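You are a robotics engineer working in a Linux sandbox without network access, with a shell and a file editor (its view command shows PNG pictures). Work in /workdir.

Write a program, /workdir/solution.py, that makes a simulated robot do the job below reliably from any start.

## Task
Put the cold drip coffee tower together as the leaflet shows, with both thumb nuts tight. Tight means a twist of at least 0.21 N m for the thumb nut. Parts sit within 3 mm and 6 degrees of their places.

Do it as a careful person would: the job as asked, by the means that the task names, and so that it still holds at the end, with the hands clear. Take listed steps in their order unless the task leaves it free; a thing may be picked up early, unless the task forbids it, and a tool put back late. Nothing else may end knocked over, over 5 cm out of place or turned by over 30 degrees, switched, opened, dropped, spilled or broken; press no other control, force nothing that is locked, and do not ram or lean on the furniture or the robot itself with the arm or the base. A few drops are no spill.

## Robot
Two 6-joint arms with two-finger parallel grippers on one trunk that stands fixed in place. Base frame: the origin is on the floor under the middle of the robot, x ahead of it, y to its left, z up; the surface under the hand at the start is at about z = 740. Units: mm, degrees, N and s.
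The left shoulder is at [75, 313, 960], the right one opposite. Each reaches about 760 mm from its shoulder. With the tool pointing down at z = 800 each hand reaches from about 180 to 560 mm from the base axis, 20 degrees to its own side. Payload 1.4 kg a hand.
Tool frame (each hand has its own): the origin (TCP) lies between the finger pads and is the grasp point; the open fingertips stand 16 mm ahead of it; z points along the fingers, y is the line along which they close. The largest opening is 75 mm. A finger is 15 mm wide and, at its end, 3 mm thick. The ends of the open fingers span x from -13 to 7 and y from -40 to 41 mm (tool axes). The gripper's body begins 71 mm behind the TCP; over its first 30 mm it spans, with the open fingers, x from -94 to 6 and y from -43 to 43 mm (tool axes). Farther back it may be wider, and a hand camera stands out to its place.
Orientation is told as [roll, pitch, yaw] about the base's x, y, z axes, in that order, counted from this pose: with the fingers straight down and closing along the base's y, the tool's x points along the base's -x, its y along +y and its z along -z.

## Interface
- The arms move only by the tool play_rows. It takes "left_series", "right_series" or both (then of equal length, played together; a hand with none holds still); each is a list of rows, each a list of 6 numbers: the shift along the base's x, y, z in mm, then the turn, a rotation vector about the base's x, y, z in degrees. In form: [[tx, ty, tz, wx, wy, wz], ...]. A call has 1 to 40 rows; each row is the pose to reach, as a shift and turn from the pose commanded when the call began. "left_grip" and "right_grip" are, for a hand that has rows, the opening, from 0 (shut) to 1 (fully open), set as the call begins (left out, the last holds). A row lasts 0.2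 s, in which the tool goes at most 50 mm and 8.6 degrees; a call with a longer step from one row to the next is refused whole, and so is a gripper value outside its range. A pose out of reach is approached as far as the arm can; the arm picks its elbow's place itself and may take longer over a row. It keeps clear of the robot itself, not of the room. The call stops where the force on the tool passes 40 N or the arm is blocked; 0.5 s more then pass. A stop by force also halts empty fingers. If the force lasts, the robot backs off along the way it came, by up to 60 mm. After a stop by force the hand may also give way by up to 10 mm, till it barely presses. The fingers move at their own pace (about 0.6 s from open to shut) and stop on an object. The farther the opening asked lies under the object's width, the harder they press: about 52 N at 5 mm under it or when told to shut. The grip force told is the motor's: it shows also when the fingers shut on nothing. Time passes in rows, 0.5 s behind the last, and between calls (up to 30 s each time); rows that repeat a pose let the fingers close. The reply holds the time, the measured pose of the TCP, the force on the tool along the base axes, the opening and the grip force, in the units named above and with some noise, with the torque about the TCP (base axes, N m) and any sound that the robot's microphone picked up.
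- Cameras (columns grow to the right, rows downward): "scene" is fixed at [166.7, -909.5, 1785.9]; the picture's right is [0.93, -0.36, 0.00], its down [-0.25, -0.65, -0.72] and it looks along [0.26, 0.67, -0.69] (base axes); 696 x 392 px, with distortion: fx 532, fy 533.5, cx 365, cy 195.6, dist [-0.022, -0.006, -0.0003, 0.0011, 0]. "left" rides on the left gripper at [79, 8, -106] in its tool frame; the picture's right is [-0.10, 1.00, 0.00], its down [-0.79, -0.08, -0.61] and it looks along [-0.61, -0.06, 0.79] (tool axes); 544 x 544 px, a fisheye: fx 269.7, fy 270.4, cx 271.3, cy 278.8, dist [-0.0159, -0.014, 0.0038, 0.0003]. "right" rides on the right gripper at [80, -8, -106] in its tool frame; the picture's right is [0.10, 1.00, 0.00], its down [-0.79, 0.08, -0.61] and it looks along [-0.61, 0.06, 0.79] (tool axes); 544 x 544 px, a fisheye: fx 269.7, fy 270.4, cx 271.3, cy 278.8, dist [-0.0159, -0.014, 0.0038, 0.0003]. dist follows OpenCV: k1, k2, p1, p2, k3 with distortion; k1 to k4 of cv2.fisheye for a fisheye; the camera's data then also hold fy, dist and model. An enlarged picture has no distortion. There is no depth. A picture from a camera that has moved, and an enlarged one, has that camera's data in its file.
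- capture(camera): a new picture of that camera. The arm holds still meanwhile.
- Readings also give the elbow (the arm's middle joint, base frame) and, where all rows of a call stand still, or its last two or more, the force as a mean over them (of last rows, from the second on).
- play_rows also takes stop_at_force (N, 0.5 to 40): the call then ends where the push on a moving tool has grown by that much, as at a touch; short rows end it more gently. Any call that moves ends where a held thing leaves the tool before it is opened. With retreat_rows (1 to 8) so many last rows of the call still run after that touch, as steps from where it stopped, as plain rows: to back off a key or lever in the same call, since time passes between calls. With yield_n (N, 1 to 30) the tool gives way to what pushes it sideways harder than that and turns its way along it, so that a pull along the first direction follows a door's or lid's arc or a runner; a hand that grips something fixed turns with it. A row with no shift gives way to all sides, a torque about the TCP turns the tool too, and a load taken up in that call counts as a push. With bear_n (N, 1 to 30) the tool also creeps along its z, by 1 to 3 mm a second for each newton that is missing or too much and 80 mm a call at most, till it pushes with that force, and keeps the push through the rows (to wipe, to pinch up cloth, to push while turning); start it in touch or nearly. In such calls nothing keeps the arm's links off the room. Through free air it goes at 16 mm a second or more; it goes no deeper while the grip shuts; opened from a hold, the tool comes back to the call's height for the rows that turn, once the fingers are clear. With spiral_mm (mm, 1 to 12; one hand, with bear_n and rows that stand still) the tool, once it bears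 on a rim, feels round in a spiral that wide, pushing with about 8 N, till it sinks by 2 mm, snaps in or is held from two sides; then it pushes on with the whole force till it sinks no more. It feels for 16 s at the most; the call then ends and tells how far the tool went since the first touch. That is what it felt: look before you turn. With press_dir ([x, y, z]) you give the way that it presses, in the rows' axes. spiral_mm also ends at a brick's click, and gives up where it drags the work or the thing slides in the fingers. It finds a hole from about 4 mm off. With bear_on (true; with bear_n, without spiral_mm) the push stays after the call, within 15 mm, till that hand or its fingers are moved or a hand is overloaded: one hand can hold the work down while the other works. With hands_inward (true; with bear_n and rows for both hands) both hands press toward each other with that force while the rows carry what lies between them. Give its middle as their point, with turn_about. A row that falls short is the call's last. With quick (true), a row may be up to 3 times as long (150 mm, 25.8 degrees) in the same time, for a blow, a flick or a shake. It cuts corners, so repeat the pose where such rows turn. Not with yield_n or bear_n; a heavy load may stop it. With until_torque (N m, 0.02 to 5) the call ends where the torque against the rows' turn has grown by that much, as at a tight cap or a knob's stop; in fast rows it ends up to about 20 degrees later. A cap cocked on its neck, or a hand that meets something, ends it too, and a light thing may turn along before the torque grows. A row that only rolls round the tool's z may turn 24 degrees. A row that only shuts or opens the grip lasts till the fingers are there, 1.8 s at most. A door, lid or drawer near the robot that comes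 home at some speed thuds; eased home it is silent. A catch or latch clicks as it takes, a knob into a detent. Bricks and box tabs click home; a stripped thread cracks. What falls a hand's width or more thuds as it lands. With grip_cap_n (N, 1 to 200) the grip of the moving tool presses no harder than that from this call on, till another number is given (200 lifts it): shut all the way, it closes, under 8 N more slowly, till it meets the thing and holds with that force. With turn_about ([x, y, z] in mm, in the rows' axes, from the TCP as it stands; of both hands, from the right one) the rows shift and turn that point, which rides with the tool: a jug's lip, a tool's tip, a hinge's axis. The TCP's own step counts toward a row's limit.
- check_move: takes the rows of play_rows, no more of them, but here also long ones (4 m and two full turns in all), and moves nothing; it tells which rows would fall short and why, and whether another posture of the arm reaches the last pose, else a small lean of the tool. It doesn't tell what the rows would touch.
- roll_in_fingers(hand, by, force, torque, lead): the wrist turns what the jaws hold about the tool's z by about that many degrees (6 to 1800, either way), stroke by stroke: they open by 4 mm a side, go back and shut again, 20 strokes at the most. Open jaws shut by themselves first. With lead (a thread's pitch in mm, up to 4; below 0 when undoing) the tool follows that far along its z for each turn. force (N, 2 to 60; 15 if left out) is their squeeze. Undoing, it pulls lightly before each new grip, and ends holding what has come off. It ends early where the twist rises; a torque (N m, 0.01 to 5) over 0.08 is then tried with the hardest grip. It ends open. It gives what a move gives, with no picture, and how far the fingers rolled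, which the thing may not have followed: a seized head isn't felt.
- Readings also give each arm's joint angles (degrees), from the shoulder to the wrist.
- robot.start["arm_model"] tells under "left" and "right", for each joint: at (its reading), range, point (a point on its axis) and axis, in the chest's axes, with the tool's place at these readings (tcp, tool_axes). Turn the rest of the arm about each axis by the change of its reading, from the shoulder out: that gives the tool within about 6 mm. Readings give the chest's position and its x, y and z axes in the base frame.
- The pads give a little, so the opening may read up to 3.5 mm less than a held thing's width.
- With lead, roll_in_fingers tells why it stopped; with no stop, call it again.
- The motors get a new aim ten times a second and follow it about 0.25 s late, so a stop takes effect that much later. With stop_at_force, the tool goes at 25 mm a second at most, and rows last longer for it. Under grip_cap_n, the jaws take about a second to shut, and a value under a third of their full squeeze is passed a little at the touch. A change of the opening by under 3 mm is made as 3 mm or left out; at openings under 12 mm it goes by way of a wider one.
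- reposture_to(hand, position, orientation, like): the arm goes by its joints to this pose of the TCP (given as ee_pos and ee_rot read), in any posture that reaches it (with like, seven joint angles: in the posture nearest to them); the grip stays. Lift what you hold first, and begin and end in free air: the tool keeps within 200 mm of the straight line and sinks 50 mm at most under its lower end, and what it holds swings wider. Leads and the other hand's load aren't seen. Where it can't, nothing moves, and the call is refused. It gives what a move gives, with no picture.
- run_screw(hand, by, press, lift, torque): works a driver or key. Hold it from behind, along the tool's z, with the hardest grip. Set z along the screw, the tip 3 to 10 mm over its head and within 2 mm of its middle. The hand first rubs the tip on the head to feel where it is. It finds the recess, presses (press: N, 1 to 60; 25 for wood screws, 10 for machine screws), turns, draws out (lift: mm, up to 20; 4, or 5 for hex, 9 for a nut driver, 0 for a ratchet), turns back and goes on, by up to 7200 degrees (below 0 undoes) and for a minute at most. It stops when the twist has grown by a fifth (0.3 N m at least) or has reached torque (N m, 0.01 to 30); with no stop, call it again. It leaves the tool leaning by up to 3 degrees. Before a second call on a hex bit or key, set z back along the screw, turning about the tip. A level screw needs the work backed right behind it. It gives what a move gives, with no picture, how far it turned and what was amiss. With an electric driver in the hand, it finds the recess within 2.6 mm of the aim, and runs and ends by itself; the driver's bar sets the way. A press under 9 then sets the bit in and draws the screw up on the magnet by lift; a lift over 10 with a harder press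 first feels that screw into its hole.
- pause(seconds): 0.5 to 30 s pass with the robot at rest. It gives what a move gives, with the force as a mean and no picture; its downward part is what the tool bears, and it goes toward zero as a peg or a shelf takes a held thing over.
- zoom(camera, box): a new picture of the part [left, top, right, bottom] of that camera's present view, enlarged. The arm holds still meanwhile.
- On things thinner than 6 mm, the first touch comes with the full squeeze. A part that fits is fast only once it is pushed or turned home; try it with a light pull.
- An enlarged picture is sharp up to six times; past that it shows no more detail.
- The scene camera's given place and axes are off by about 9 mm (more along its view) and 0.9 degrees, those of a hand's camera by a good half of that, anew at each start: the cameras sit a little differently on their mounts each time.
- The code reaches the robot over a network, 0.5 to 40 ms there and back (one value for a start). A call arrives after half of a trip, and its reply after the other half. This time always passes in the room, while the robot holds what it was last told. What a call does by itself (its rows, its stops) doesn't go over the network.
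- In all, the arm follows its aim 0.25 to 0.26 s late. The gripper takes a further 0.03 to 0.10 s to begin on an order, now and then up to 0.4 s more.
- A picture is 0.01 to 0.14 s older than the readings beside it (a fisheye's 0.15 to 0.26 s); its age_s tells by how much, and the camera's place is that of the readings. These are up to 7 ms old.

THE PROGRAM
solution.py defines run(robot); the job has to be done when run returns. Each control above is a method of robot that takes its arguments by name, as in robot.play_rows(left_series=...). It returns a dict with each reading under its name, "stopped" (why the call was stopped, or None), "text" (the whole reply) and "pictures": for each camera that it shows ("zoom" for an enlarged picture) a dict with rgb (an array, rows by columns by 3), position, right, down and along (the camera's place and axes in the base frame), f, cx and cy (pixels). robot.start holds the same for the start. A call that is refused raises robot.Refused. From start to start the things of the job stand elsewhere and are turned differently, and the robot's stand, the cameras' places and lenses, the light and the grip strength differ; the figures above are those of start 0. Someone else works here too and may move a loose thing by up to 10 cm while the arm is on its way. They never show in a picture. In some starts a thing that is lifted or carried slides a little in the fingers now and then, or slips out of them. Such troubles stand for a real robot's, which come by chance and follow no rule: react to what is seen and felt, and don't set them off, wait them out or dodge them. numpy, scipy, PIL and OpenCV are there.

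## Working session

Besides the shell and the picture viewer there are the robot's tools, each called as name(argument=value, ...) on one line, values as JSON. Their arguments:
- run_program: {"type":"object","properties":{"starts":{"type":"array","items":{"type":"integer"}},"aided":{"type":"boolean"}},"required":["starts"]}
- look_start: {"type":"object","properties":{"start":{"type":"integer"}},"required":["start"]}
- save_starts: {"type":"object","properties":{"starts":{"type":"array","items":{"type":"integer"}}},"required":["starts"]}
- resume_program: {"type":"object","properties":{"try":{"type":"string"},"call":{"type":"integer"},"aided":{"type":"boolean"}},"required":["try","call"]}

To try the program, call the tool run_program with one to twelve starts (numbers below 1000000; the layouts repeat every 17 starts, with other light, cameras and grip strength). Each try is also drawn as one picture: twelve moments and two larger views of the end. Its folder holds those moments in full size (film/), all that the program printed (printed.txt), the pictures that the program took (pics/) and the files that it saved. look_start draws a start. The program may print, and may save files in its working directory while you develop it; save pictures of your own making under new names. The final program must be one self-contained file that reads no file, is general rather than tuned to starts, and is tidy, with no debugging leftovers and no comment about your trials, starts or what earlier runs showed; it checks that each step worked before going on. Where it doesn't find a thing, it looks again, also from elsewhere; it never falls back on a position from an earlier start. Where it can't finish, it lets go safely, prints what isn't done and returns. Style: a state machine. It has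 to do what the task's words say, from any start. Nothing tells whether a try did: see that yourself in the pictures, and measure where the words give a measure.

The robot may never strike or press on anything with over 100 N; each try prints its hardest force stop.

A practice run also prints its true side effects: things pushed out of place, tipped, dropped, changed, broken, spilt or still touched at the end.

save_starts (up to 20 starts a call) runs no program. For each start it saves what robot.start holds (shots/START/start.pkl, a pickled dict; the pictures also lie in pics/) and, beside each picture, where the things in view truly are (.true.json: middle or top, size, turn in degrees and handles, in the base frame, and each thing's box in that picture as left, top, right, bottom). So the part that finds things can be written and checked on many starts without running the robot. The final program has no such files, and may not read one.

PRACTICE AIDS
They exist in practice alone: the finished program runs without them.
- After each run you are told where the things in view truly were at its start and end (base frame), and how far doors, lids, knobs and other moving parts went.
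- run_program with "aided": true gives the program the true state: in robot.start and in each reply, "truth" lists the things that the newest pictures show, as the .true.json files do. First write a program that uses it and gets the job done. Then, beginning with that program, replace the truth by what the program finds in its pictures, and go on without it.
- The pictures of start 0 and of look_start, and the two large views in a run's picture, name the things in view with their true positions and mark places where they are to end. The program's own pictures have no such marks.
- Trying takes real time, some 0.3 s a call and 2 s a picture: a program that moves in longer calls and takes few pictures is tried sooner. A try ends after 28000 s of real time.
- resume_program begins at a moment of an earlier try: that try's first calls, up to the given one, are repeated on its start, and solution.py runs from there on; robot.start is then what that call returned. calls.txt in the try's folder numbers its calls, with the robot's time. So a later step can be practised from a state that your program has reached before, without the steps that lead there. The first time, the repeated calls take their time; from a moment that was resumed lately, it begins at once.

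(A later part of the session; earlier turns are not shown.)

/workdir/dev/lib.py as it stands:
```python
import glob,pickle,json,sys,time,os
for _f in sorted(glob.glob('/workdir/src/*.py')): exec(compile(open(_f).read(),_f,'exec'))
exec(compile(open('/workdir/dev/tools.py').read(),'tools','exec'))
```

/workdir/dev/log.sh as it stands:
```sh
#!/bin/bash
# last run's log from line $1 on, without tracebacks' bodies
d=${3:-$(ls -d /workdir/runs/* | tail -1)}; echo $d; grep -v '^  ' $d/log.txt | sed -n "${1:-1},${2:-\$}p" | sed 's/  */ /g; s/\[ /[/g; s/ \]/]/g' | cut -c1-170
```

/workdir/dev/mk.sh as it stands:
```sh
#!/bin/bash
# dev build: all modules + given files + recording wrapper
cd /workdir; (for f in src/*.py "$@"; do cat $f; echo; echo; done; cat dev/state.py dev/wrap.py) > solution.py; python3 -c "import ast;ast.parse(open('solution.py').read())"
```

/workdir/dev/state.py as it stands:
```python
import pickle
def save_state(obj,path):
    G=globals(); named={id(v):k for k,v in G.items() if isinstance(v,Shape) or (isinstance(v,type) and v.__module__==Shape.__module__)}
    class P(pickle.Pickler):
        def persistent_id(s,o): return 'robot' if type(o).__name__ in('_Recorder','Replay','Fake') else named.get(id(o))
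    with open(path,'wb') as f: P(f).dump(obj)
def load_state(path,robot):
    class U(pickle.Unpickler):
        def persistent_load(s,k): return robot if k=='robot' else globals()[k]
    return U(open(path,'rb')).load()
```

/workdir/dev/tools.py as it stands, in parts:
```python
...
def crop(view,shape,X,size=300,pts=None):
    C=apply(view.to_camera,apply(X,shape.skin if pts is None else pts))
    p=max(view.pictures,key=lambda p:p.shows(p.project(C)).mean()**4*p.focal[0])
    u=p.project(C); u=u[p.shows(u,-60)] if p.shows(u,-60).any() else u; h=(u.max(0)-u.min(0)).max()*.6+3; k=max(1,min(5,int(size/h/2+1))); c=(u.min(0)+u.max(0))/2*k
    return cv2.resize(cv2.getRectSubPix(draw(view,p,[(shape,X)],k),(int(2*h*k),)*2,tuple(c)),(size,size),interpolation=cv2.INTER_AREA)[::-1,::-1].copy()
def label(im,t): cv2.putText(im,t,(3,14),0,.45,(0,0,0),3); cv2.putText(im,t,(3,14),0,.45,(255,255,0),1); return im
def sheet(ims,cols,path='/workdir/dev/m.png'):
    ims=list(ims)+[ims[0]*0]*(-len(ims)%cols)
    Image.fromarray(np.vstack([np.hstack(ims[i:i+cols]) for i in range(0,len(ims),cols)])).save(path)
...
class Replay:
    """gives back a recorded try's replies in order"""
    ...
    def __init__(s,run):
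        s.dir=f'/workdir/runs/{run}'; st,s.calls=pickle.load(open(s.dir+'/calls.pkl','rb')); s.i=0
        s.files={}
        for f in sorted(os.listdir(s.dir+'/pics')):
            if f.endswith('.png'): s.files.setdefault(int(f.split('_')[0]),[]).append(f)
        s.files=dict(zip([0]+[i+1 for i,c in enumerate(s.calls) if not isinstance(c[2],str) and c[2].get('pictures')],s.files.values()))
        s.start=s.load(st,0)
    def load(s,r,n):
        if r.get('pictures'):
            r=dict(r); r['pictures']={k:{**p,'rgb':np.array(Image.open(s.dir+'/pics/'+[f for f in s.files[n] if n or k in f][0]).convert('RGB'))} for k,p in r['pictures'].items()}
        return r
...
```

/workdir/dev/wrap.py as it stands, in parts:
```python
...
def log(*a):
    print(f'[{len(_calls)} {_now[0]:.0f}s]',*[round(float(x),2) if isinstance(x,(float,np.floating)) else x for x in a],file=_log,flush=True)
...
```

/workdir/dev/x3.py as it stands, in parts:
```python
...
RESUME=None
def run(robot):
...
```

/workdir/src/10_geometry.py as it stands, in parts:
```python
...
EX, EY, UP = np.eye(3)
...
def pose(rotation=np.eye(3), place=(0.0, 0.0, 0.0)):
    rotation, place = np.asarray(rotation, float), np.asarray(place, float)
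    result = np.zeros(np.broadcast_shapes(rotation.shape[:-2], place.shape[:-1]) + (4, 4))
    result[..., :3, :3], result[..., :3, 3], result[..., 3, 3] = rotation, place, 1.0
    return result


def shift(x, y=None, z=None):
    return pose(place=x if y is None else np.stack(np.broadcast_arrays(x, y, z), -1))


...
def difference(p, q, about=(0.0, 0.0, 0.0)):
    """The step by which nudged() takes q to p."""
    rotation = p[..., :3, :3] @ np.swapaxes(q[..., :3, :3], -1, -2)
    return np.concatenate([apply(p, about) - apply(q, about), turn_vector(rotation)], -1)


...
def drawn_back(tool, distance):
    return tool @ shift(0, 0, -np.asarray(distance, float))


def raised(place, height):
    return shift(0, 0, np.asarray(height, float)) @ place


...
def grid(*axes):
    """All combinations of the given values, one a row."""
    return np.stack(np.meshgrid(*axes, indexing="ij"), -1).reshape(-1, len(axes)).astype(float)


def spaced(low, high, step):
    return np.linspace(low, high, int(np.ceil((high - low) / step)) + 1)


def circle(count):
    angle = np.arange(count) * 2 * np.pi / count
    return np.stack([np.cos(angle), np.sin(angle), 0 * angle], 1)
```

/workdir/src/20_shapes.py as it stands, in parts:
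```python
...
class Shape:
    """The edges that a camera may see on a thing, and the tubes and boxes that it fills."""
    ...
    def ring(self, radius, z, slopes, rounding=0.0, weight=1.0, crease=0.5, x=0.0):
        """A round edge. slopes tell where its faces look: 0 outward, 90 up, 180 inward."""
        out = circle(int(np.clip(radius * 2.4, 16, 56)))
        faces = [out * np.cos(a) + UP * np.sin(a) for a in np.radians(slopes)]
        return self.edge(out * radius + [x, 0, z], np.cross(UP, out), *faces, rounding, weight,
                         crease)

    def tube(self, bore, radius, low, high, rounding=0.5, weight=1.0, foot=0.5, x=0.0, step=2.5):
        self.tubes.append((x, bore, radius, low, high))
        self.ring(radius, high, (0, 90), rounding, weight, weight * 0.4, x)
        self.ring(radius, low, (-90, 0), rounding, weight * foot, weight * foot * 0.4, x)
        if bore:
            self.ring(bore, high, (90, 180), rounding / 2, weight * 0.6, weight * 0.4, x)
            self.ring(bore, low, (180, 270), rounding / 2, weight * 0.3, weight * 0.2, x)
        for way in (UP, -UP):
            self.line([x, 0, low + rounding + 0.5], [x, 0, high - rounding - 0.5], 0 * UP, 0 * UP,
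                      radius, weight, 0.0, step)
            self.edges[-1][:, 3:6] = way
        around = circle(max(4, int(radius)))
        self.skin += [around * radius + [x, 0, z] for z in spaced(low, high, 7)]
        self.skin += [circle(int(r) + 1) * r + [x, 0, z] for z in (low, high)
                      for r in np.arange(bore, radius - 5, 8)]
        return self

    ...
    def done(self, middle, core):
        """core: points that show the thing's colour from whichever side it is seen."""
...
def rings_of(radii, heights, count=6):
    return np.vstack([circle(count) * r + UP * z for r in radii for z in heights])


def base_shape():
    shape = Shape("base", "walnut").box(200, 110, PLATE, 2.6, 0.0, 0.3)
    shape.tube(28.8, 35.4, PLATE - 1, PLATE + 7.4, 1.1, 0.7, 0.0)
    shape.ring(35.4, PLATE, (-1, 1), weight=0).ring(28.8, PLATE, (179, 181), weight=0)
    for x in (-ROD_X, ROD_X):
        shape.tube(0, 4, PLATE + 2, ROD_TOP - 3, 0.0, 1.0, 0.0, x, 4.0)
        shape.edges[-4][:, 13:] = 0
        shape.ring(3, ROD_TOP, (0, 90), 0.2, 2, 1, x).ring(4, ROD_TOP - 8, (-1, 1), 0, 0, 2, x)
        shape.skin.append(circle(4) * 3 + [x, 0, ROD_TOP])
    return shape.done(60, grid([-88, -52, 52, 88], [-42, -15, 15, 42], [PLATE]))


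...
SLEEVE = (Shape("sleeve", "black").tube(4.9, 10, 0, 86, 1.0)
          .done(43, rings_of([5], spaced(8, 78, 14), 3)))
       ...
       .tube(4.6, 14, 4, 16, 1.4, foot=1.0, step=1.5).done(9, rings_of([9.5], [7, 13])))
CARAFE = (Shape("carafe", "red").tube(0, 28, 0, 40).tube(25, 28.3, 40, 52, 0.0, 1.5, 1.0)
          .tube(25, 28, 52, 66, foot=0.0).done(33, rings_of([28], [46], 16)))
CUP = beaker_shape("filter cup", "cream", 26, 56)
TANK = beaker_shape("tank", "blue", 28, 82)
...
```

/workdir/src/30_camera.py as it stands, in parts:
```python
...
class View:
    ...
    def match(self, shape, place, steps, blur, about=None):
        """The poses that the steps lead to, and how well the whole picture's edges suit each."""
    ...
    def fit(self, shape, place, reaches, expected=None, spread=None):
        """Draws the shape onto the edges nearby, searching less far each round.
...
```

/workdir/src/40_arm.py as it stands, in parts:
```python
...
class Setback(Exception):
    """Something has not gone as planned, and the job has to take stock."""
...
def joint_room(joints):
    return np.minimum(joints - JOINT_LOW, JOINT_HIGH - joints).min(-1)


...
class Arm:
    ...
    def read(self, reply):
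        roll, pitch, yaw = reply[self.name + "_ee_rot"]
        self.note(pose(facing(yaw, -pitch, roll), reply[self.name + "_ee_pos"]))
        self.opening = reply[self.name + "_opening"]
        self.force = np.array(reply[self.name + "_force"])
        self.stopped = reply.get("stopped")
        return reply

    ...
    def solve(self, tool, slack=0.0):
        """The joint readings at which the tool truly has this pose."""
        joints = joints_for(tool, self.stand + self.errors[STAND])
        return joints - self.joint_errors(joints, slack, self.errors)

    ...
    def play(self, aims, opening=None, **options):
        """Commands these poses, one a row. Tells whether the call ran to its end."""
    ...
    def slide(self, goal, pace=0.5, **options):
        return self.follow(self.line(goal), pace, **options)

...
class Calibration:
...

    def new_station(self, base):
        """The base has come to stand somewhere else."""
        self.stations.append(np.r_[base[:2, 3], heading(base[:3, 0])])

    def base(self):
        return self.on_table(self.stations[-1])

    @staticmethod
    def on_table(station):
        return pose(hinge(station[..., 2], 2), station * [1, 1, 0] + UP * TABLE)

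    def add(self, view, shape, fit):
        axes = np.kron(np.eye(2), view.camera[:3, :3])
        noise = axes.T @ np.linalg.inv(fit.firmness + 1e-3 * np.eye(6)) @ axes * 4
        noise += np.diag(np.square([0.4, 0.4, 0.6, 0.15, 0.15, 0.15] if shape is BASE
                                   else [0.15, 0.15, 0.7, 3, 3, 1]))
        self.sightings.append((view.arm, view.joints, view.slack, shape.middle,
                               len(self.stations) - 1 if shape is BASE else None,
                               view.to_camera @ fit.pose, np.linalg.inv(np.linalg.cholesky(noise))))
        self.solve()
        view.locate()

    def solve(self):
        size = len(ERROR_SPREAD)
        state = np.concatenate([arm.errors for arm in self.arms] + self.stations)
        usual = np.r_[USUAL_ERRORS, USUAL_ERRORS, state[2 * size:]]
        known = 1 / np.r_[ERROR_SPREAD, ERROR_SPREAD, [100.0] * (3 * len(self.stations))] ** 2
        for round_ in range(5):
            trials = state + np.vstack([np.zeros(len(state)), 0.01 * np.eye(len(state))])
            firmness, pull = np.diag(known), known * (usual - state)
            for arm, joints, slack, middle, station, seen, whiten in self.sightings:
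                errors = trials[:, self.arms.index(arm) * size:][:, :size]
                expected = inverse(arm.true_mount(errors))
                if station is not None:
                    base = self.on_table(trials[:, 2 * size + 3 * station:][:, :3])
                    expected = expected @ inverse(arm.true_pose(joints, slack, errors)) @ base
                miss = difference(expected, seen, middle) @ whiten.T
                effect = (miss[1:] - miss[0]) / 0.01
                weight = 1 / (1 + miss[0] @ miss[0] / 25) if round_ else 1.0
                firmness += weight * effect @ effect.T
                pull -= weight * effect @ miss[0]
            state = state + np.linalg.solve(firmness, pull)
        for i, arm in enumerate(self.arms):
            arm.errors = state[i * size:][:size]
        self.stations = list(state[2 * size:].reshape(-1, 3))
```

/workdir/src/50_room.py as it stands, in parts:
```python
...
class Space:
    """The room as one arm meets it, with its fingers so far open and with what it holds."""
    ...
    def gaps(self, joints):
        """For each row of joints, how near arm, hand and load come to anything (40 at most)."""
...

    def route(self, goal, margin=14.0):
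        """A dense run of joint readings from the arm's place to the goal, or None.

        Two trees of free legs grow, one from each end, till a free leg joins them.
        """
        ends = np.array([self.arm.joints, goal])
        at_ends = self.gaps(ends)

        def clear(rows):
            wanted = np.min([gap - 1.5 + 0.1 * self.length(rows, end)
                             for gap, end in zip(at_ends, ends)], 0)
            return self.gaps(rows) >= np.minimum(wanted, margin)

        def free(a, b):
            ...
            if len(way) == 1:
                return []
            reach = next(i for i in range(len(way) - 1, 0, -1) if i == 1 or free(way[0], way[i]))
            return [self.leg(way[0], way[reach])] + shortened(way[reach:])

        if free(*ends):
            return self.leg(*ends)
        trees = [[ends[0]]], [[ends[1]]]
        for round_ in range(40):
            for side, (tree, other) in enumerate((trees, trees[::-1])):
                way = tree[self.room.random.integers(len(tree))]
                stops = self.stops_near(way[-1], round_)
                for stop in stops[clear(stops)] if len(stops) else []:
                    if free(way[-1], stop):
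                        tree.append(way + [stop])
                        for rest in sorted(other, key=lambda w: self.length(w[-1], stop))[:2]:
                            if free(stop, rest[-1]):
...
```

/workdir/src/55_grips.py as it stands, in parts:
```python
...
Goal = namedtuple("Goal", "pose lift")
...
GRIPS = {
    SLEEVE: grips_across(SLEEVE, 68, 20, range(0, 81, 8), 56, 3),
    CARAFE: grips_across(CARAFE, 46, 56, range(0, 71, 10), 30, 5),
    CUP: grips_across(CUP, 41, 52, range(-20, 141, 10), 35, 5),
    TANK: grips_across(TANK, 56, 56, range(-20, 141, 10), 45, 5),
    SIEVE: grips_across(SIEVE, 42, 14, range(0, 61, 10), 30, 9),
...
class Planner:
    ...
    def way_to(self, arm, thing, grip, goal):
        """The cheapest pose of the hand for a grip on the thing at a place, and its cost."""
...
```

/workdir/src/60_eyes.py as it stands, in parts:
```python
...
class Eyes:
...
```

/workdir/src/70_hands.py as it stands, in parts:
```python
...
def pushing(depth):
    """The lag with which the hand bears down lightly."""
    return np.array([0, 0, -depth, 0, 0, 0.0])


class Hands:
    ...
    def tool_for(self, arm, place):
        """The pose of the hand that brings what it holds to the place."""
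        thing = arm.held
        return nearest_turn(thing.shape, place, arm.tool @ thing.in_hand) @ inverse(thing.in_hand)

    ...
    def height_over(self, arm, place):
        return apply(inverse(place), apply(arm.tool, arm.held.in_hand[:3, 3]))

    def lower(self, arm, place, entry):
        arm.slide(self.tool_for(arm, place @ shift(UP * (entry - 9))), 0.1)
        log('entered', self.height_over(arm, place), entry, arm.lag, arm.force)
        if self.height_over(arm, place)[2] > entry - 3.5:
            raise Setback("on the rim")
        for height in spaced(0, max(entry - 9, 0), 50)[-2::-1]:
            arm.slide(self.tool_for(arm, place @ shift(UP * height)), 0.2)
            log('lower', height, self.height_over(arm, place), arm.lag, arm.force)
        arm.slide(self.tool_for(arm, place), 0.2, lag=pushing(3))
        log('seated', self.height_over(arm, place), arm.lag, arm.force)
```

```bash
cd /workdir; cat > dev/t.py <<'E'
exec(open('dev/lib.py').read()); exec(open('dev/x3.py').read())
rp=Replay('012_start0'); rp.i=107; RESUME='runs/012_start0/state_107.pkl'
try: run(rp)
except (Setback,EOFError) as e:
    tb=e.__traceback__
    while tb.tb_frame.f_code.co_name!='go': tb=tb.tb_next
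    L=tb.tb_frame.f_locals; arm=L['arm']; room=L['self'].room; goal=arm.solve(L['tool']); sp=Space(room,arm,arm.opening)
    print(L['tool'],goal,sp.gaps(np.array([arm.joints,goal])))
    print(sp.gaps(arm.solve(raised(L['tool'],np.arange(0,240,20)))),joint_room(arm.solve(raised(L['tool'],np.arange(0,240,20)))))
    print(sp.gaps(arm.solve(drawn_back(L['tool'],np.arange(0,240,20)))))
    print(sp.gaps(arm.solve(shift(-np.arange(0,120,10),0,0)@L['tool'])))
E
python3 dev/t.py
```

```text
[[ -0.86   0.12   0.49 332.02]
 [  0.11   0.99  -0.06  13.48]
 [ -0.5    0.    -0.87 830.05]
 [  0.     0.     0.     1.  ]] [ 55.36  29.48 102.61  28.75  27.1   59.4 ] [34.04 11.88]
[11.88 11.81 12.3  12.81 16.54 18.65 27.05 34.85 37.78 39.57 39.85 39.85] [54.6  54.25 50.17 46.03 41.81 37.52 33.14 28.64 23.99 19.13 13.96  8.32]
[11.88 12.92 12.98 13.5  17.44 22.88 35.98 39.94 40.   40.   40.   40.  ]
[ 11.88  12.    10.47   0.47  -0.41  -6.7  -16.7  -22.98 -22.98 -22.98 -22.98 -22.98]
```

```bash
cd /workdir; python3 - <<'E'
p='/workdir/src/50_room.py'; s=open(p).read()
s=s.replace('''    def route(self, goal, margin=14.0):
        """A dense run of joint readings from the arm's place to the goal, or None.

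        Two trees of free legs grow, one from each end, till a free leg joins them.
        """
''','''    def route(self, goal):
        """A dense run of joint readings from the arm's place to the goal, or None."""
        for margin, rounds in ((16, 5), (10, 10), (5, 30)):
            path = self.search(goal, margin, rounds)
            if path is not None:
                return path
        return None

    def search(self, goal, margin, rounds):
        """Grows two trees of free legs, one from each end, till a free leg joins them."""
''').replace("range(40):","range(rounds):").replace("gap - 1.5 + 0.1 * self.length","gap - 1.5 + 0.06 * self.length")
open(p,'w').write(s)
E
cat > dev/res.sh <<'E'
#!/bin/bash
# res.sh run call files...: build resuming from a checkpoint
cd /workdir; r=$1; c=$2; shift 2; echo "RESUME='/workdir/runs/$r/state_$c.pkl'" > /tmp/resume.py; dev/mk.sh "$@" /tmp/resume.py
E
chmod +x dev/res.sh; dev/res.sh 012_start0 107 dev/x3.py
```

```text
(no output)
```

resume_program(try="012_start0", call=107)

```text
start 0: the program ran to its end; ended at 174 s after 27 calls; force stops 0; side effects: drip carafe is still touched; picture: runs/013_start0/film.png
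truly, at the start (base frame, mm): dripper base middle [457.0, -9.0, 853.0], turned 156.0 degrees; pillar sleeve middle [468.0, 311.0, 791.0], turned -89.0 degrees; pillar sleeve middle [451.0, -326.0, 791.0], turned -88.0 degrees; dripper shelf middle [708.0, 332.0, 753.0], turned 107.0 degrees; pillar sleeve middle [469.0, 241.0, 791.0], turned -89.0 degrees; pillar sleeve middle [449.0, -256.0, 791.0], turned -88.0 degrees; dripper shelf middle [569.0, 243.0, 754.0], turned -90.0 degrees; small carafe middle [560.0, -350.0, 781.0], turned -39.0 degrees; filter cup middle [541.0, -180.0, 776.0], turned -85.0 degrees; coffee sieve middle [589.0, -251.0, 772.0], turned -88.0 degrees; dripper tank middle [665.0, -161.0, 789.0], turned -121.0 degrees; knobbed lid middle [506.0, -262.0, 763.0], turned 4.0 degrees; thumb nut middle [447.0, 177.0, 756.0], turned 152.0 degrees; thumb nut middle [650.0, -234.0, 756.0], turned -11.0 degrees; dripper cup board middle [549.0, -253.0, 753.0], turned -88.0 degrees
truly, at the end (base frame, mm): dripper base middle [344.0, 14.0, 853.0], turned 89.0 degrees; pillar sleeve middle [468.0, 311.0, 791.0], turned -89.0 degrees; pillar sleeve middle [451.0, -326.0, 791.0], turned -88.0 degrees; dripper shelf middle [708.0, 332.0, 753.0], turned 107.0 degrees; pillar sleeve middle [469.0, 241.0, 791.0], turned -89.0 degrees; pillar sleeve middle [449.0, -256.0, 791.0], turned -88.0 degrees; dripper shelf middle [569.0, 243.0, 754.0], turned -90.0 degrees; small carafe middle [346.0, 15.0, 799.0], turned -47.0 degrees; filter cup middle [541.0, -180.0, 776.0], turned -85.0 degrees; coffee sieve middle [589.0, -251.0, 772.0], turned -88.0 degrees; dripper tank middle [665.0, -161.0, 789.0], turned -121.0 degrees; knobbed lid middle [506.0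, -262.0, 763.0], turned 4.0 degrees; thumb nut middle [447.0, 177.0, 756.0], turned 152.0 degrees; thumb nut middle [650.0, -234.0, 756.0], turned -11.0 degrees; dripper frame board middle [569.0, 243.0, 753.0], turned -89.0 degrees; dripper cup board middle [549.0, -253.0, 753.0], turned -88.0 degrees
<run_path>.Setback: on the rim
```

```bash
cd /workdir; dev/log.sh 1 90
```

```text
/workdir/runs/013_start0
[0 0s] ===== carafe 4.26 [55.4 30.3 106.3 21.8 25.8 53.7]
[3 152s] take carafe right pitch 30.0 0.65 1.0 [-5.1 -3. -1. 0.1 -0.5 0.2] [-5.8 41.1 93.3 12.1 -2.5 -5.1]
[8 158s] gripped 55.1 [-0.1 -0.3 0. 0. -0.2 -0.] [-0.3 -0.6 -0.1 -0.2 0.1 -0.1]
[11 160s] held 0.62 0.82 [-1. -0.4 1.4 -0.2 -0.3 0.5] lag [5.7 -0.1 11.4 -0.1 -1.7 0.1] 55.1
[14 167s] held 0.62 0.79 [0.1 0. 2.1 -0.2 -2.2 1.3] lag [3.1 2.7 3.7 0.8 -0.9 -0.2] 55.1
[17 167s] support 0.64 0.81 [-0.3 1.3 2.3 0.1 0.1 -0.3]
[17 167s] line up [-4.3 5.4 -13.8 1.3 3.2 0.]
[17 167s] hold [-4.3 5.4 -13.8 1.3 3.2 0.]
[18 169s] hold [-0.7 -0.6 0.3 0.2 0.5 0.]
[19 170s] hold [0.4 -0.6 0.8 -0.2 -0.1 0.]
[20 171s] hold [0.6 0.4 0.9 -0.1 -0.2 -0.]
[21 172s] hold [0.1 -0.1 -0.7 0. -0.2 -0.]
[23 172s] held 0.59 0.79 [-0.1 -0.1 0.1 -0. -0.1 2.7] lag [3.1 1.9 5.4 0.6 -0.8 -0.1] 55.1
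[26 172s] support 0.66 0.65 [-0.3 0.3 -0.3 0.1 0. 0.1]
[26 172s] line up [0. 0.1 -0.9 0. -0.1 -0.]
[27 174s] entered [0.4 -1.2 7.1] 7.4 [2.3 1.2 -3.4 0.6 -0.7 -0.1] [-1.5 -0.4 2.5]
[27 174s] Traceback (most recent call last):
<run_path>.Setback: on the rim
```

```bash
cd /workdir; cat > dev/see.py <<'E'
# see.py run state x.py [from to size]: replays and shows the refits
exec(open('dev/lib.py').read()); exec(open(sys.argv[3]).read())
rp=Replay(sys.argv[1]); RESUME=sys.argv[2] if sys.argv[2]!='-' else None
if RESUME and RESUME.split('/')[1]==sys.argv[1]: rp.i=int(RESUME.split('_')[-1][:-4])
lo,hi,size=(list(map(int,sys.argv[4:]))+[0,9999,330][len(sys.argv)-4:]); ims=[]; _r=Eyes.refit
def refit(self,view,thing,*a,**k):
    f=_r(self,view,thing,*a,**k)
    if lo<=rp.i<=hi:
        S=self.frame if thing is self.base else thing.shape
        ims.append(label(crop(view,S,f.pose,size),f'{rp.i} {S.name} {f.quality:.2f}'))
    if rp.i>hi: raise EOFError
    return f
Eyes.refit=refit
try: run(rp)
except (Setback,EOFError) as e: print(repr(e))
sheet(ims,1320//size)
E
python3 - <<'E'
import os
print(sorted(os.listdir('/workdir/runs/013_start0/pics'))[:5])
E
python3 dev/see.py 013_start0 runs/012_start0/state_107.pkl dev/x3.py 0 20 440
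```

```text
['130_right.json', '130_right.png', '131_zoom.json', '131_zoom.png', '139_right.json']
Setback('the right hand is held back')
```

```bash
cd /workdir; python3 - <<'E'
p='/workdir/dev/tools.py'; s=open(p).read()
s=s.replace("s.files=dict(zip([0]+[i+1","s.files=dict(zip([0]*bool(st.get('pictures'))+[i+1")
open(p,'w').write(s)
E
python3 dev/see.py 013_start0 runs/012_start0/state_107.pkl dev/x3.py 0 20 440
```

```text
EOFError()
```

View /workdir/dev/m.png

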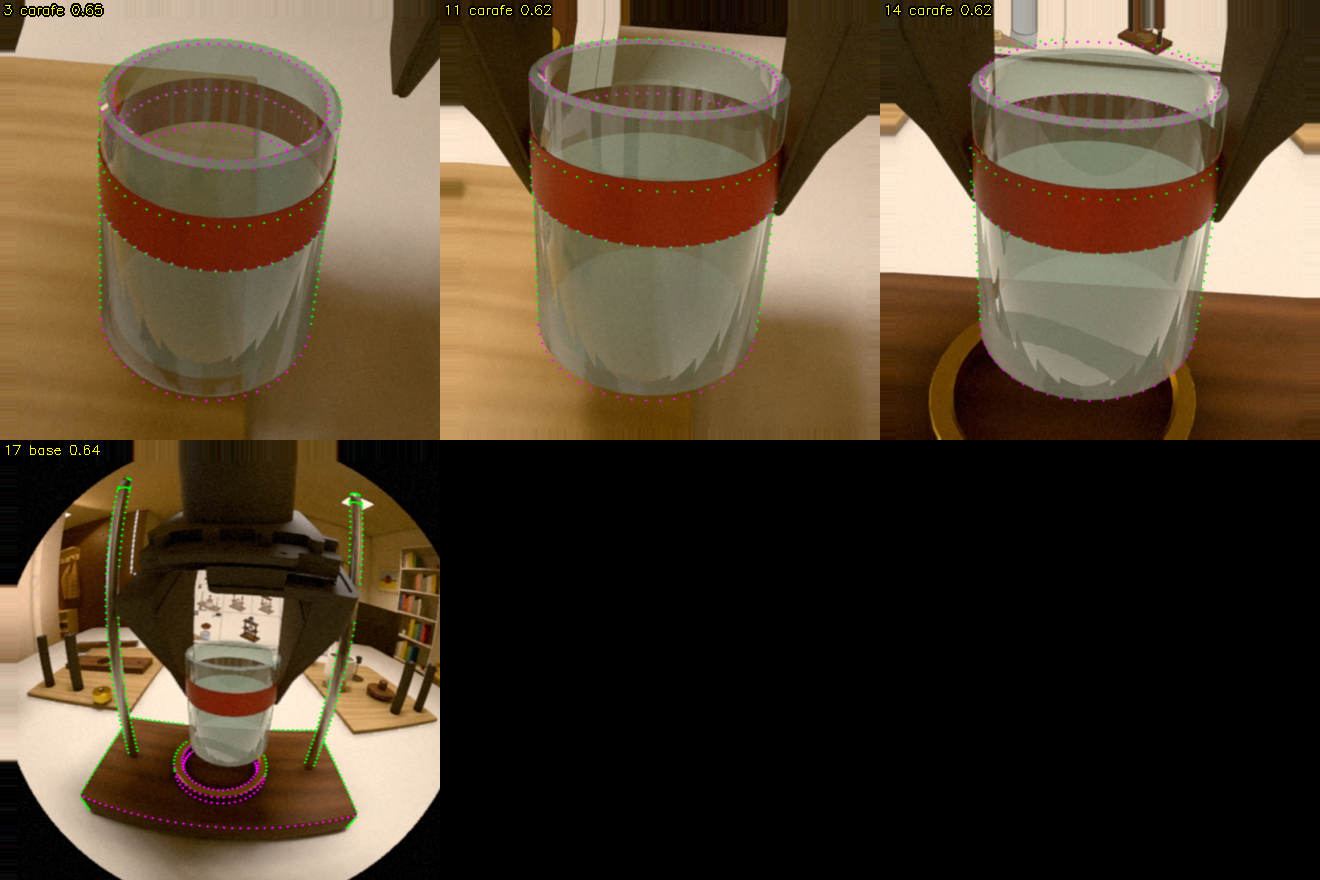

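```bash
cd /workdir; cat > dev/tune.py <<'E'
def tune(make,p,cases,steps=(.8,.4,.2,.1),fixed=()):
    """cases: [view,pose,in_front,expected,spread]; coordinate search on the fit quality"""
    def score(p,keep=False):
        S=make(**p); q=[]
        for c in cases:
            c[0].in_front=c[2]; f=c[0].fit(S,c[1],(2.5,1.5,1,.7),c[3],c[4]); q.append(f.quality)
            if keep: c[1]=f.pose
        return np.mean(q)
    best=score(p,True); print('from %.3f'%best)
    for st in steps:
        for k in p:
            if k in fixed: continue
            for d in (st,-st):
                moved=False
                while True:
                    t={**p,k:p[k]+d}; s=score(t)
                    if s>best+5e-4: best,p,moved=s,t,True
                    else: break
                if moved: break
        best=score(p,True)
    print('to %.3f'%best,{k:round(v,1) for k,v in p.items()})
    for c in cases: print(difference(c[1],c[3]))
    return make(**p)
def collect(run_,state,shape,lo=0,hi=9999):
    global RESUME
    rp=Replay(run_); RESUME=state; out=[]; _r=Eyes.refit
    if state and state.split('/')[1]==run_: rp.i=int(state.split('_')[-1][:-4])
    def refit(self,view,thing,expected,*a,**k):
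        f=_r(self,view,thing,expected,*a,**k)
        if thing.shape is shape and lo<=rp.i<=hi:
            if thing.in_hand is None: expected=pose(np.eye(3) if shape.round else f.pose[:3,:3],f.pose[:3,3])
            out.append([view,f.pose,view.in_front,expected,[5,5,5,3,3,3] if thing.in_hand is not None else [9,9,3,.5,.5,5]])
        if rp.i>hi: raise EOFError
        return f
    Eyes.refit=refit
    try: run(rp)
    except (Setback,EOFError): pass
    Eyes.refit=_r
    return out
E
cat > dev/t.py <<'E'
exec(open('dev/lib.py').read()); exec(open('dev/x3.py').read()); exec(open('dev/tune.py').read())
cases=collect('013_start0','runs/012_start0/state_107.pkl',CARAFE)
def make(r,rb,ri,lo,hi,rnd,rt):
    s=Shape("carafe","red").tube(0,r,0,lo+rnd+1,rnd); s.edges[0][:,13:]=0
    return s.tube(ri,rb,lo,hi,0.0,1.5,1.0).tube(ri,r,hi-1,66,rt,foot=0.0).done(33,rings_of([28],[46],16))
S=tune(make,dict(r=27.8,rb=28.1,ri=25,lo=39.5,hi=53,rnd=2,rt=.4),cases)
sheet([crop(c[0],S,c[1],440) for c in cases[:3]],3)
E
python3 dev/t.py
```

```text
from 0.630
to 0.756 {'r': 27.8, 'rb': 28.1, 'ri': 25.6, 'lo': 38.8, 'hi': 53.1, 'rnd': 1.2, 'rt': 4.0}
[ -1.2   -0.07   2.25   0.21  -0.59 -26.51]
[-1.47 -0.48  2.6  -0.25 -0.09  0.51]
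[-0.6   0.07  1.18 -0.03  0.37  4.61]
[-0.79  0.03 -0.83  0.1   2.58 -1.18]
```

View /workdir/dev/m.png

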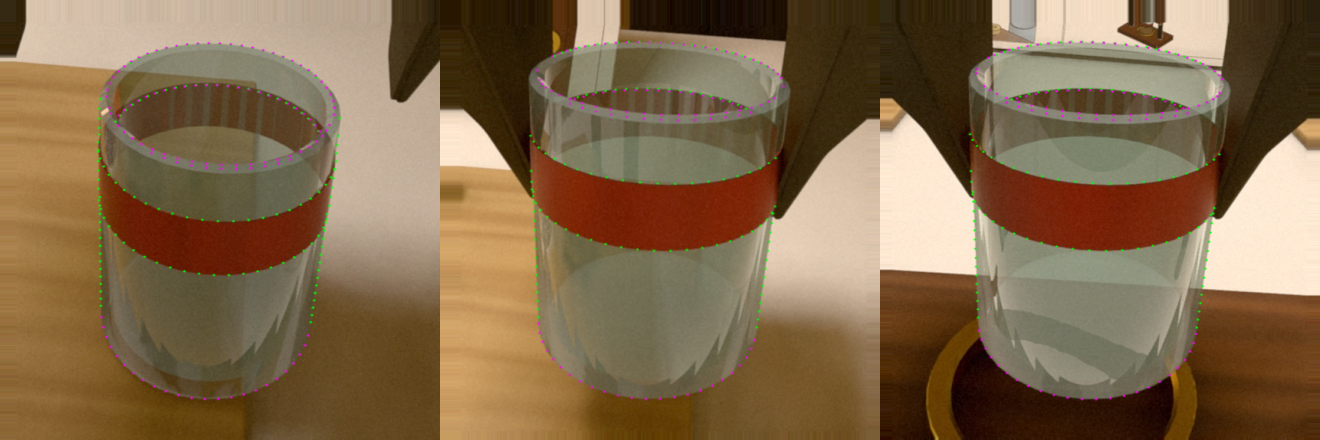

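```bash
cd /workdir; cat > dev/t.py <<'E'
exec(open('dev/lib.py').read()); exec(open('dev/x3.py').read()); exec(open('dev/tune.py').read())
cases=collect('013_start0','runs/012_start0/state_107.pkl',CARAFE)
def make(r,rb,ri,lo,hi,rnd,h):
    s=Shape("carafe","red").tube(0,r,0,lo+rnd+1,rnd); s.edges[0][:,13:]=0
    return s.tube(ri,rb,lo,hi,0.0,1.5,1.0).tube(ri,r,hi-1,h,.3,foot=0.0).done(33,rings_of([28],[46],16))
for h in (64.5,66):
    S=tune(make,dict(r=27.8,rb=28.1,ri=25,lo=38.8,hi=53,rnd=1.2,h=h),cases)
E
python3 dev/t.py
```

```text
from 0.719
to 0.745 {'r': 27.7, 'rb': 28.1, 'ri': 24.4, 'lo': 38.8, 'hi': 53, 'rnd': 0.8, 'h': 64.5}
[ -1.03  -0.01   2.16   0.29  -0.63 -29.12]
[-1.55 -0.47  3.06 -0.17 -0.54  2.9 ]
[-0.74  0.09  1.69 -0.07 -0.05  5.71]
[-0.88  0.06 -0.33  0.19  2.1   3.19]
from 0.621
to 0.702 {'r': 27.8, 'rb': 28.2, 'ri': 26.2, 'lo': 39.3, 'hi': 53.5, 'rnd': 2.3, 'h': 66}
[ -0.64   0.02   0.33   0.07   0.25 -11.56]
[-1.7  -0.49  2.1  -0.23  0.17  3.04]
[-0.82  0.06  0.68 -0.02  0.62  3.96]
[-1.02  0.07 -1.37 -0.    2.91 -4.46]
```

```bash
cd /workdir; python3 - <<'E'
p='/workdir/src/20_shapes.py'; s=open(p).read()
a=s.index('CARAFE = ('); b=s.index('CUP = beaker')
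s=s[:a]+'''CARAFE = (Shape("carafe", "red").tube(0, 26, 0, 2, weight=0).tube(0, 27.7, 1.5, 41, 0.8, rim=0)
          .tube(24.6, 28.1, 40.3, 54.5, 0.0, 1.5, 1.0).tube(24.6, 27.7, 54, 66, 0.3, foot=0.0)
          .done(33, rings_of([28], [47], 16)))
'''+s[b:]
s=s.replace('''    def tube(self, bore, radius, low, high, rounding=0.5, weight=1.0, foot=0.5, x=0.0, step=2.5):
        self.tubes.append((x, bore, radius, low, high))
        self.ring(radius, high, (0, 90), rounding, weight, weight * 0.4, x)''','''    def tube(self, bore, radius, low, high, rounding=0.5, weight=1.0, foot=0.5, rim=1.0, x=0.0,
             step=2.5):
        """foot and rim tell how plainly its lower and its upper edge show."""
        self.tubes.append((x, bore, radius, low, high))
        self.ring(radius, high, (0, 90), rounding, weight * rim, weight * rim * 0.4, x)''')
s=s.replace('''0.0, 1.0, 0.0, x, 4.0)
        shape.edges[-4][:, 13:] = 0
''','''0.0, foot=0, rim=0, x=x, step=4.0)
''')
open(p,'w').write(s)
p='/workdir/src/70_hands.py'; s=open(p).read()
a=s.index('    def lower(')
s=s[:a]+'''    @staticmethod
    def stir(arm, radius):
        """Goes twice round a small circle, so that what rests on a rim finds the hole."""
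        count = np.arange(1, 19)
        size = radius * np.minimum(np.minimum(count, 18 - count) / 4, 1)
        arm.play(shift(circle(8)[count % 8] * size[:, None]) @ arm.aim)

    def lower(self, arm, place, entry):
        carry = arm.lag

        def down_to(height, steer):
            lag = np.r_[arm.lag[:2], carry[2], arm.lag[3:]] if steer else carry
            arm.slide(self.tool_for(arm, place @ shift(UP * height)), 0.2, lag=lag)
            log('down', height - entry, self.height_over(arm, place) - UP * entry, arm.lag - carry, arm.force)
            return self.height_over(arm, place)[2]

        for height in (3, 0, -4, -10):
            reached = down_to(entry + height, True)
        for radius in (2.5, 4, 6):
            if reached > entry - 5:
                self.stir(arm, radius)
                reached = self.height_over(arm, place)[2]
                log('stirred', radius, self.height_over(arm, place) - UP * entry, arm.lag - carry)
        if reached > entry - 3:
            raise Setback("on the rim")
        for height in spaced(0, max(entry - 10, 0), 50)[-2::-1]:
            down_to(height, False)
        arm.slide(self.tool_for(arm, place), 0.2, lag=pushing(3))
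        log('seated', self.height_over(arm, place), arm.lag, arm.force)
'''
open(p,'w').write(s)
E
dev/res.sh 012_start0 107 dev/x3.py
```

```text
(no output)
```

resume_program(try="012_start0", call=107)

```text
start 0: the program ran to its end; ended at 209 s after 57 calls; force stops 0; side effects: drip pillar3 is still touched; picture: runs/014_start0/film.png
truly, at the start (base frame, mm): dripper base middle [457.0, -9.0, 853.0], turned 156.0 degrees; pillar sleeve middle [468.0, 311.0, 791.0], turned -89.0 degrees; pillar sleeve middle [451.0, -326.0, 791.0], turned -88.0 degrees; dripper shelf middle [708.0, 332.0, 753.0], turned 107.0 degrees; pillar sleeve middle [469.0, 241.0, 791.0], turned -89.0 degrees; pillar sleeve middle [449.0, -256.0, 791.0], turned -88.0 degrees; dripper shelf middle [569.0, 243.0, 754.0], turned -90.0 degrees; small carafe middle [560.0, -350.0, 781.0], turned -39.0 degrees; filter cup middle [541.0, -180.0, 776.0], turned -85.0 degrees; coffee sieve middle [589.0, -251.0, 772.0], turned -88.0 degrees; dripper tank middle [665.0, -161.0, 789.0], turned -121.0 degrees; knobbed lid middle [506.0, -262.0, 763.0], turned 4.0 degrees; thumb nut middle [447.0, 177.0, 756.0], turned 152.0 degrees; thumb nut middle [650.0, -234.0, 756.0], turned -11.0 degrees; dripper cup board middle [549.0, -253.0, 753.0], turned -88.0 degrees
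truly, at the end (base frame, mm): dripper base middle [344.0, 14.0, 853.0], turned 89.0 degrees; pillar sleeve middle [467.0, 310.0, 791.0], turned -88.0 degrees; pillar sleeve middle [451.0, -326.0, 791.0], turned -88.0 degrees; dripper shelf middle [708.0, 332.0, 753.0], turned 107.0 degrees; pillar sleeve middle [583.0, 64.0, 1075.0], turned -139.0 degrees; pillar sleeve middle [449.0, -256.0, 791.0], turned -88.0 degrees; dripper shelf middle [569.0, 243.0, 754.0], turned -89.0 degrees; small carafe middle [345.0, 15.0, 795.0], turned -49.0 degrees; filter cup middle [541.0, -180.0, 776.0], turned -85.0 degrees; coffee sieve middle [589.0, -251.0, 772.0], turned -88.0 degrees; dripper tank middle [665.0, -161.0, 789.0], turned -121.0 degrees; knobbed lid middle [506.0, -262.0, 763.0], turned 4.0 degrees; thumb nut middle [447.0, 177.0, 756.0], turned 153.0 degrees; thumb nut middle [650.0, -234.0, 756.0], turned -11.0 degrees; dripper frame board middle [569.0, 243.0, 753.0], turned -88.0 degrees; leaflet middle [871.0, -90.0, 873.0], turned -93.0 degrees
<run_path>.Setback: the right hand is held back
```

```bash
cd /workdir; dev/log.sh 1 200 | grep -v ' hold '
```

```text
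/workdir/runs/014_start0
[0 0s] ===== carafe 4.23 [55.4 30.3 106.3 21.8 25.8 53.7]
[3 152s] take carafe right pitch 30.0 0.71 1.0 [-6.1 -2.9 -0.2 0. -0.7 0.6] [-5.8 41.1 93.3 12.1 -2.5 -5.1]
[8 158s] gripped 55.1 [-0.9 -0.7 -0.2 -0.3 0.2 0.1] [-1.2 -0.4 -0.1 -0.2 0.5 -0.1]
[11 160s] held 0.73 0.81 [-1. 0.2 0.4 -0.2 -0.3 1.7] lag [6. -0.2 12.6 -0.1 -2.2 0.2] 55.1
[14 167s] held 0.75 0.81 [-0.2 -0. -0.2 -0.1 0. 2.3] lag [3.6 1.8 5.2 0.3 -1.5 -0.1] 55.1
[17 167s] support 0.6 0.81 [-0.5 1.7 2.1 0.1 0.1 -0.3]
[17 167s] line up [-4. 4.7 -11.3 0.8 0.9 -0.]
[24 172s] held 0.74 0.8 [-0. -0.1 -0. -0. 0. 1.3] lag [3.6 2.1 4.9 0.7 -1.2 0.] 55.1
[27 172s] support 0.63 0.71 [0.1 -0.2 -0.3 0.1 0. 0.]
[27 172s] line up [0.2 -0.9 -0.7 -0.1 -0.2 -0.]
[34 177s] held 0.74 0.8 [-0. 0. 0. 0. 0. 1.1] lag [3.9 2.6 7.5 1. -1.3 -0.] 55.1
[37 177s] support 0.64 0.7 [0.2 0.1 0.4 -0. -0.1 -0.1]
[37 177s] line up [0.4 0.4 0.9 0. -0.1 -0.]
[38 178s] down 3.0 [1.6 -1.1 4.7] [-1.3 -1.1 -1.8 -0.5 0.3 0.1] [0.7 0.8 -0.7]
[39 179s] down 0.0 [0.3 0.7 3.9] [-0.9 -1.1 -3.9 -0.6 0.2 0.] [-1.1 -1.2 -1.1]
[40 181s] down -4.0 [0.5 0.1 1.3] [-0.6 -1.8 -5.4 -0.8 0.2 0.1] [0.9 0.6 -0.4]
[41 182s] down -10.0 [1.1 0.5 -3.4] [-0.3 -2.6 -6.8 -1. 0.2 -0.1] [-2.5 -3.4 1.4]
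[42 186s] stirred 2.5 [-0. -0.2 -5.8] [-0.7 -1.8 -4.3 -0.8 0.4 0.]
[43 188s] seated [0.5 0.6 1.] [0.2 -0.7 -4.1 0. -0.2 -0.] [-1.1 -1.1 1.2]
[47 191s] check 0.7 0.94 [-1.1 2.1 3.1 0.3 -0.2 -3.4]
[47 191s] ===== sleeve 5.79 [69.4 34.7 127.6 -49.3 48.4 22.1]
[50 197s] take sleeve right pitch 72.0 0.61 1.0 [-4.6 -4.4 -0.5 0.5 0.9 1.4] [62.6 67.8 64.3 -22.7 39.8 16.4]
[53 202s] gripped 17.9 [-0.3 -1.1 -0.8 -0.2 0.1 -0.] [0.1 0.2 0.2 0.1 -0. -0.]
[56 204s] held 0.69 0.67 [-0.6 0.6 2.8 -1.8 5. -0.3] lag [0.7 2.4 13.3 1. -0.9 -0.3] 17.9
[57 209s] Traceback (most recent call last):
<run_path>.Setback: the right hand is held back
```

```bash
cd /workdir; python3 - <<'E'
exec(open('dev/lib.py').read())
st,calls=pickle.load(open('runs/014_start0/calls.pkl','rb')); n,k,r=calls[56]; np.set_printoptions(precision=0)
print(np.array(k['right_series'])[::3]); print(r['text'][:900]); print(calls[53][2]['right_ee_pos'],calls[53][2]['right_joint angles'])
E
```

```text
[[   9.   -3.   10.    1.   -0.   -1.]
 [  74.  -39.   92.    8.   -4.  -12.]
 [ 131.  -98.  184.   16.   -8.  -23.]
 [ 168. -174.  274.   24.  -13.  -34.]
 [ 177. -238.  333.   31.  -15.  -43.]
 [ 123. -184.  250.   27.   -3.  -45.]
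 [  52. -160.  187.   21.    5.  -48.]
 [ -21. -160.  151.   14.    6.  -52.]
 [ -85. -173.  145.    7.    3.  -53.]
 [-131. -182.  161.    2.   -3.  -50.]]
t: 208.9
left_ee_pos: [377.7, 332.4, 1021.6]
left_ee_rot: [0.7, -21.5, 3.0]
left_force: [0.2, 0.1, -0.4]
left_moment: [-0.01, 0.0, -0.01]
left_opening: 74.9
left_gripper_force: 0.0
left_joint angles: [-5.6, 0.5, 0.0, 94.7, 63.2, 89.7, -2.4]
left_elbow: [81.9, 302.1, 1224.1]
right_ee_pos: [567.0, 65.7, 1111.1]
right_ee_rot: [64.8, -56.6, -86.1]
right_force: [-1.2, -0.6, -1.1]
right_moment: [0.04, -0.02, 0.03]
right_opening: 17.7
right_gripper_force: 51.5
right_joint angles: [47.8, 56.9, 0.0, 18.6, 44.5, 152.1, 57.8]
right_elbow: [222.3, -121.9, 1104.1]
right hand out of reach, approached as far as the arm can: row 17 (row 17: the arm is stretched; short by 22.0 mm and 3.0 degrees)
right joints allow a turn about the tool's z of: [60.0, 0.0]
chest position: [-0.0, 0.0, 960.2]
chest axes: [[1.0, 0.0, 0.0], [0.0, 1.0, 0.0], [0.0, 0.0, 1.0]]
[450.5, 244.3, 862.8] [62.4, 61.7, 0.0, 66.9, -17.3, 128.9, 17.7]
```

```bash
cd /workdir; cat > dev/t.py <<'E'
exec(open('dev/lib.py').read())
st,calls=pickle.load(open('runs/009_start0/calls.pkl','rb')); print([l for l in calls[52][2]['text'].split('\n')[14:]], list(calls[52][2])[14:])
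hands,done,k=load_state('runs/014_start0/state_47.pkl',None); room=hands.room; pl=Planner(room); np.set_printoptions(precision=0)
goal=Goal(done[None].pose@shift(72,0,22),211)
for g in GRIPS[SLEEVE][-2:]:
  for a in room.arms:
    c,T=pl.way_to(a,room.things[0],g,goal); print(a.name,'put',round(c,1),T is not None and a.solve(T))
    for t in room.things:
        if t.shape is SLEEVE and t.pose[1,3]*a.side>0:
            c,T=pl.way_to(a,t,g,Goal(t.pose,40)); print('   ',t.pose[:3,3],round(c,1),T is not None and a.solve(T))
E
python3 dev/t.py
```

```text
['right_gripper_force: 0.1', 'right_joint angles: [74.6, 30.4, 0.0, 138.3, -74.3, 142.2, 9.4]', 'right_elbow: [101.1, -152.1, 1187.9]', "right hand out of reach, approached as far as the arm can: row 3 (row 3: the arm would meet the robot's body; short by 17.0 mm and 0.0 degrees)", "right joints allow a turn about the tool's z of: [0.0, -110.0]", 'chest position: [-0.0, 0.0, 960.2]', 'chest axes: [[1.0, 0.0, 0.0], [0.0, 1.0, 0.0], [0.0, 0.0, 1.0]]'] ['right_moment', 'right_opening', 'right_gripper_force', 'right_joint angles', 'right_elbow', 'right hand out of reach, approached as far as the arm can', "right joints allow a turn about the tool's z of", 'chest position', 'chest axes', 'truth', 'pictures']
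left put 3.8 [-15.  21. 151. -42.  60.  33.]
    [460. 311. 748.] 2.3 [ 17.  31. 148. -66.  42.  15.]
    [461. 241. 748.] 2.4 [-23.  32. 148. -67. -43. -20.]
right put 3.3 [ 69.  35. 128. -49.  48.  22.]
    [ 443. -326.  748.] 2.5 [-21.  29. 149. -63. -49. -22.]
    [ 441. -256.  748.] 2.6 [ 25.  29. 150. -66.  50.  23.]
left put 4.2 [-12.  31. 154. -69.  66.  22.]
    [460. 311. 748.] inf False
    [461. 241. 748.] inf False
right put inf False
    [ 443. -326.  748.] inf False
    [ 441. -256.  748.] inf False
```

```bash
cd /workdir; python3 dev/see.py 014_start0 runs/012_start0/state_107.pkl dev/x3.py 44 60 440
```

```text
Setback('the right hand is held back')
```

View /workdir/dev/m.png

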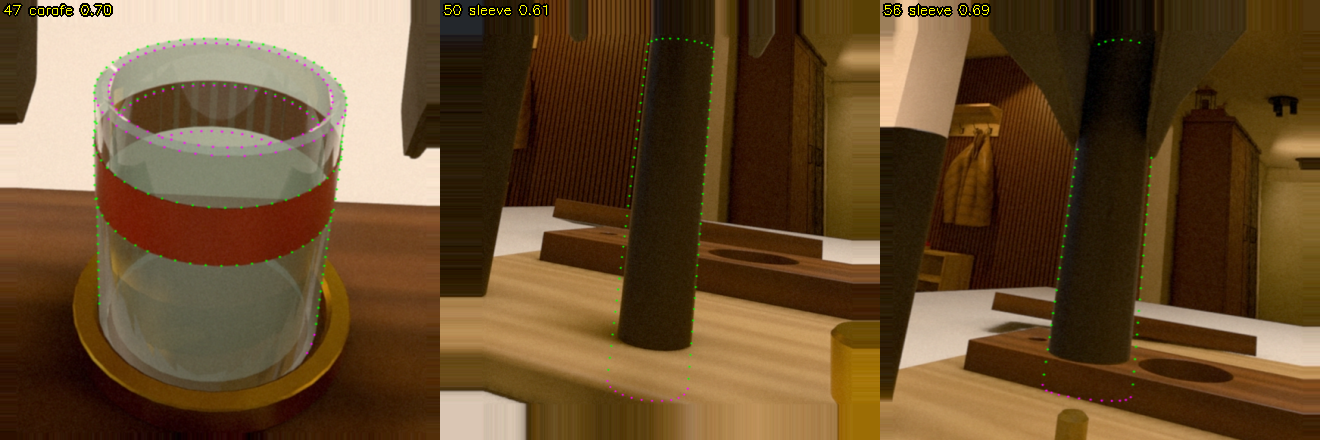

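```bash
cd /workdir; cat > dev/t.py <<'E'
exec(open('dev/lib.py').read()); exec(open('dev/x3.py').read()); exec(open('dev/tune.py').read())
cases=collect('014_start0','runs/012_start0/state_107.pkl',SLEEVE)
for c in cases:
    v=c[0]; v.in_front=c[2]; X=c[3]
    st=grid(spaced(-24,24,2),spaced(-24,24,2),spaced(-8,8,2),[0],[0],[0]); t=time.time(); Xs,sc=v.match(SLEEVE,X,st,1.); print(time.time()-t)
    for i in np.argsort(-sc)[:3]:
        f=v.fit(SLEEVE,Xs[i],(3,2,1,.7),Xs[i],[9,9,9,3,3,3]); print(st[i,:3],round(sc[i],2),round(f.quality,2),f.pose[:3,3],f.pose[:3,2]*57,'eye',v.eye)
print(v.arm.errors)
E
python3 dev/t.py
```

```text
0.10568666458129883
[12.  4.  8.] 0.54 0.8 [463.79 239.91 755.17] [ 0.53 -0.36 57.  ] eye [306.87 171.95 796.51]
[22.  8.  4.] 0.52 0.47 [478.21 245.13 751.11] [ 0.94  1.63 56.97] eye [306.87 171.95 796.51]
[18.  6.  6.] 0.52 0.64 [469.15 242.44 753.49] [ 1.79 -0.45 56.97] eye [306.87 171.95 796.51]
0.062430620193481445
[6. 4. 8.] 0.49 0.79 [460.54 237.63 787.87] [ 0.94 -0.73 56.99] eye [339.14 179.23 812.54]
[18. 10.  6.] 0.49 0.47 [472.82 244.93 785.09] [ 1.51 -1.64 56.96] eye [339.14 179.23 812.54]
[14.  8.  8.] 0.48 0.74 [465.62 240.5  786.39] [ 3.1   0.43 56.91] eye [339.14 179.23 812.54]
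[-0.81 -0.12  0.75  3.51 -1.33 -1.5  -0.11  0.03 -0.01 -0.    0.05 -0.04 -0.36  0.13  0.5   1.76  0.79 -0.87 -1.83 -0.88 -0.03  0.37  0.12 -0.18]
```

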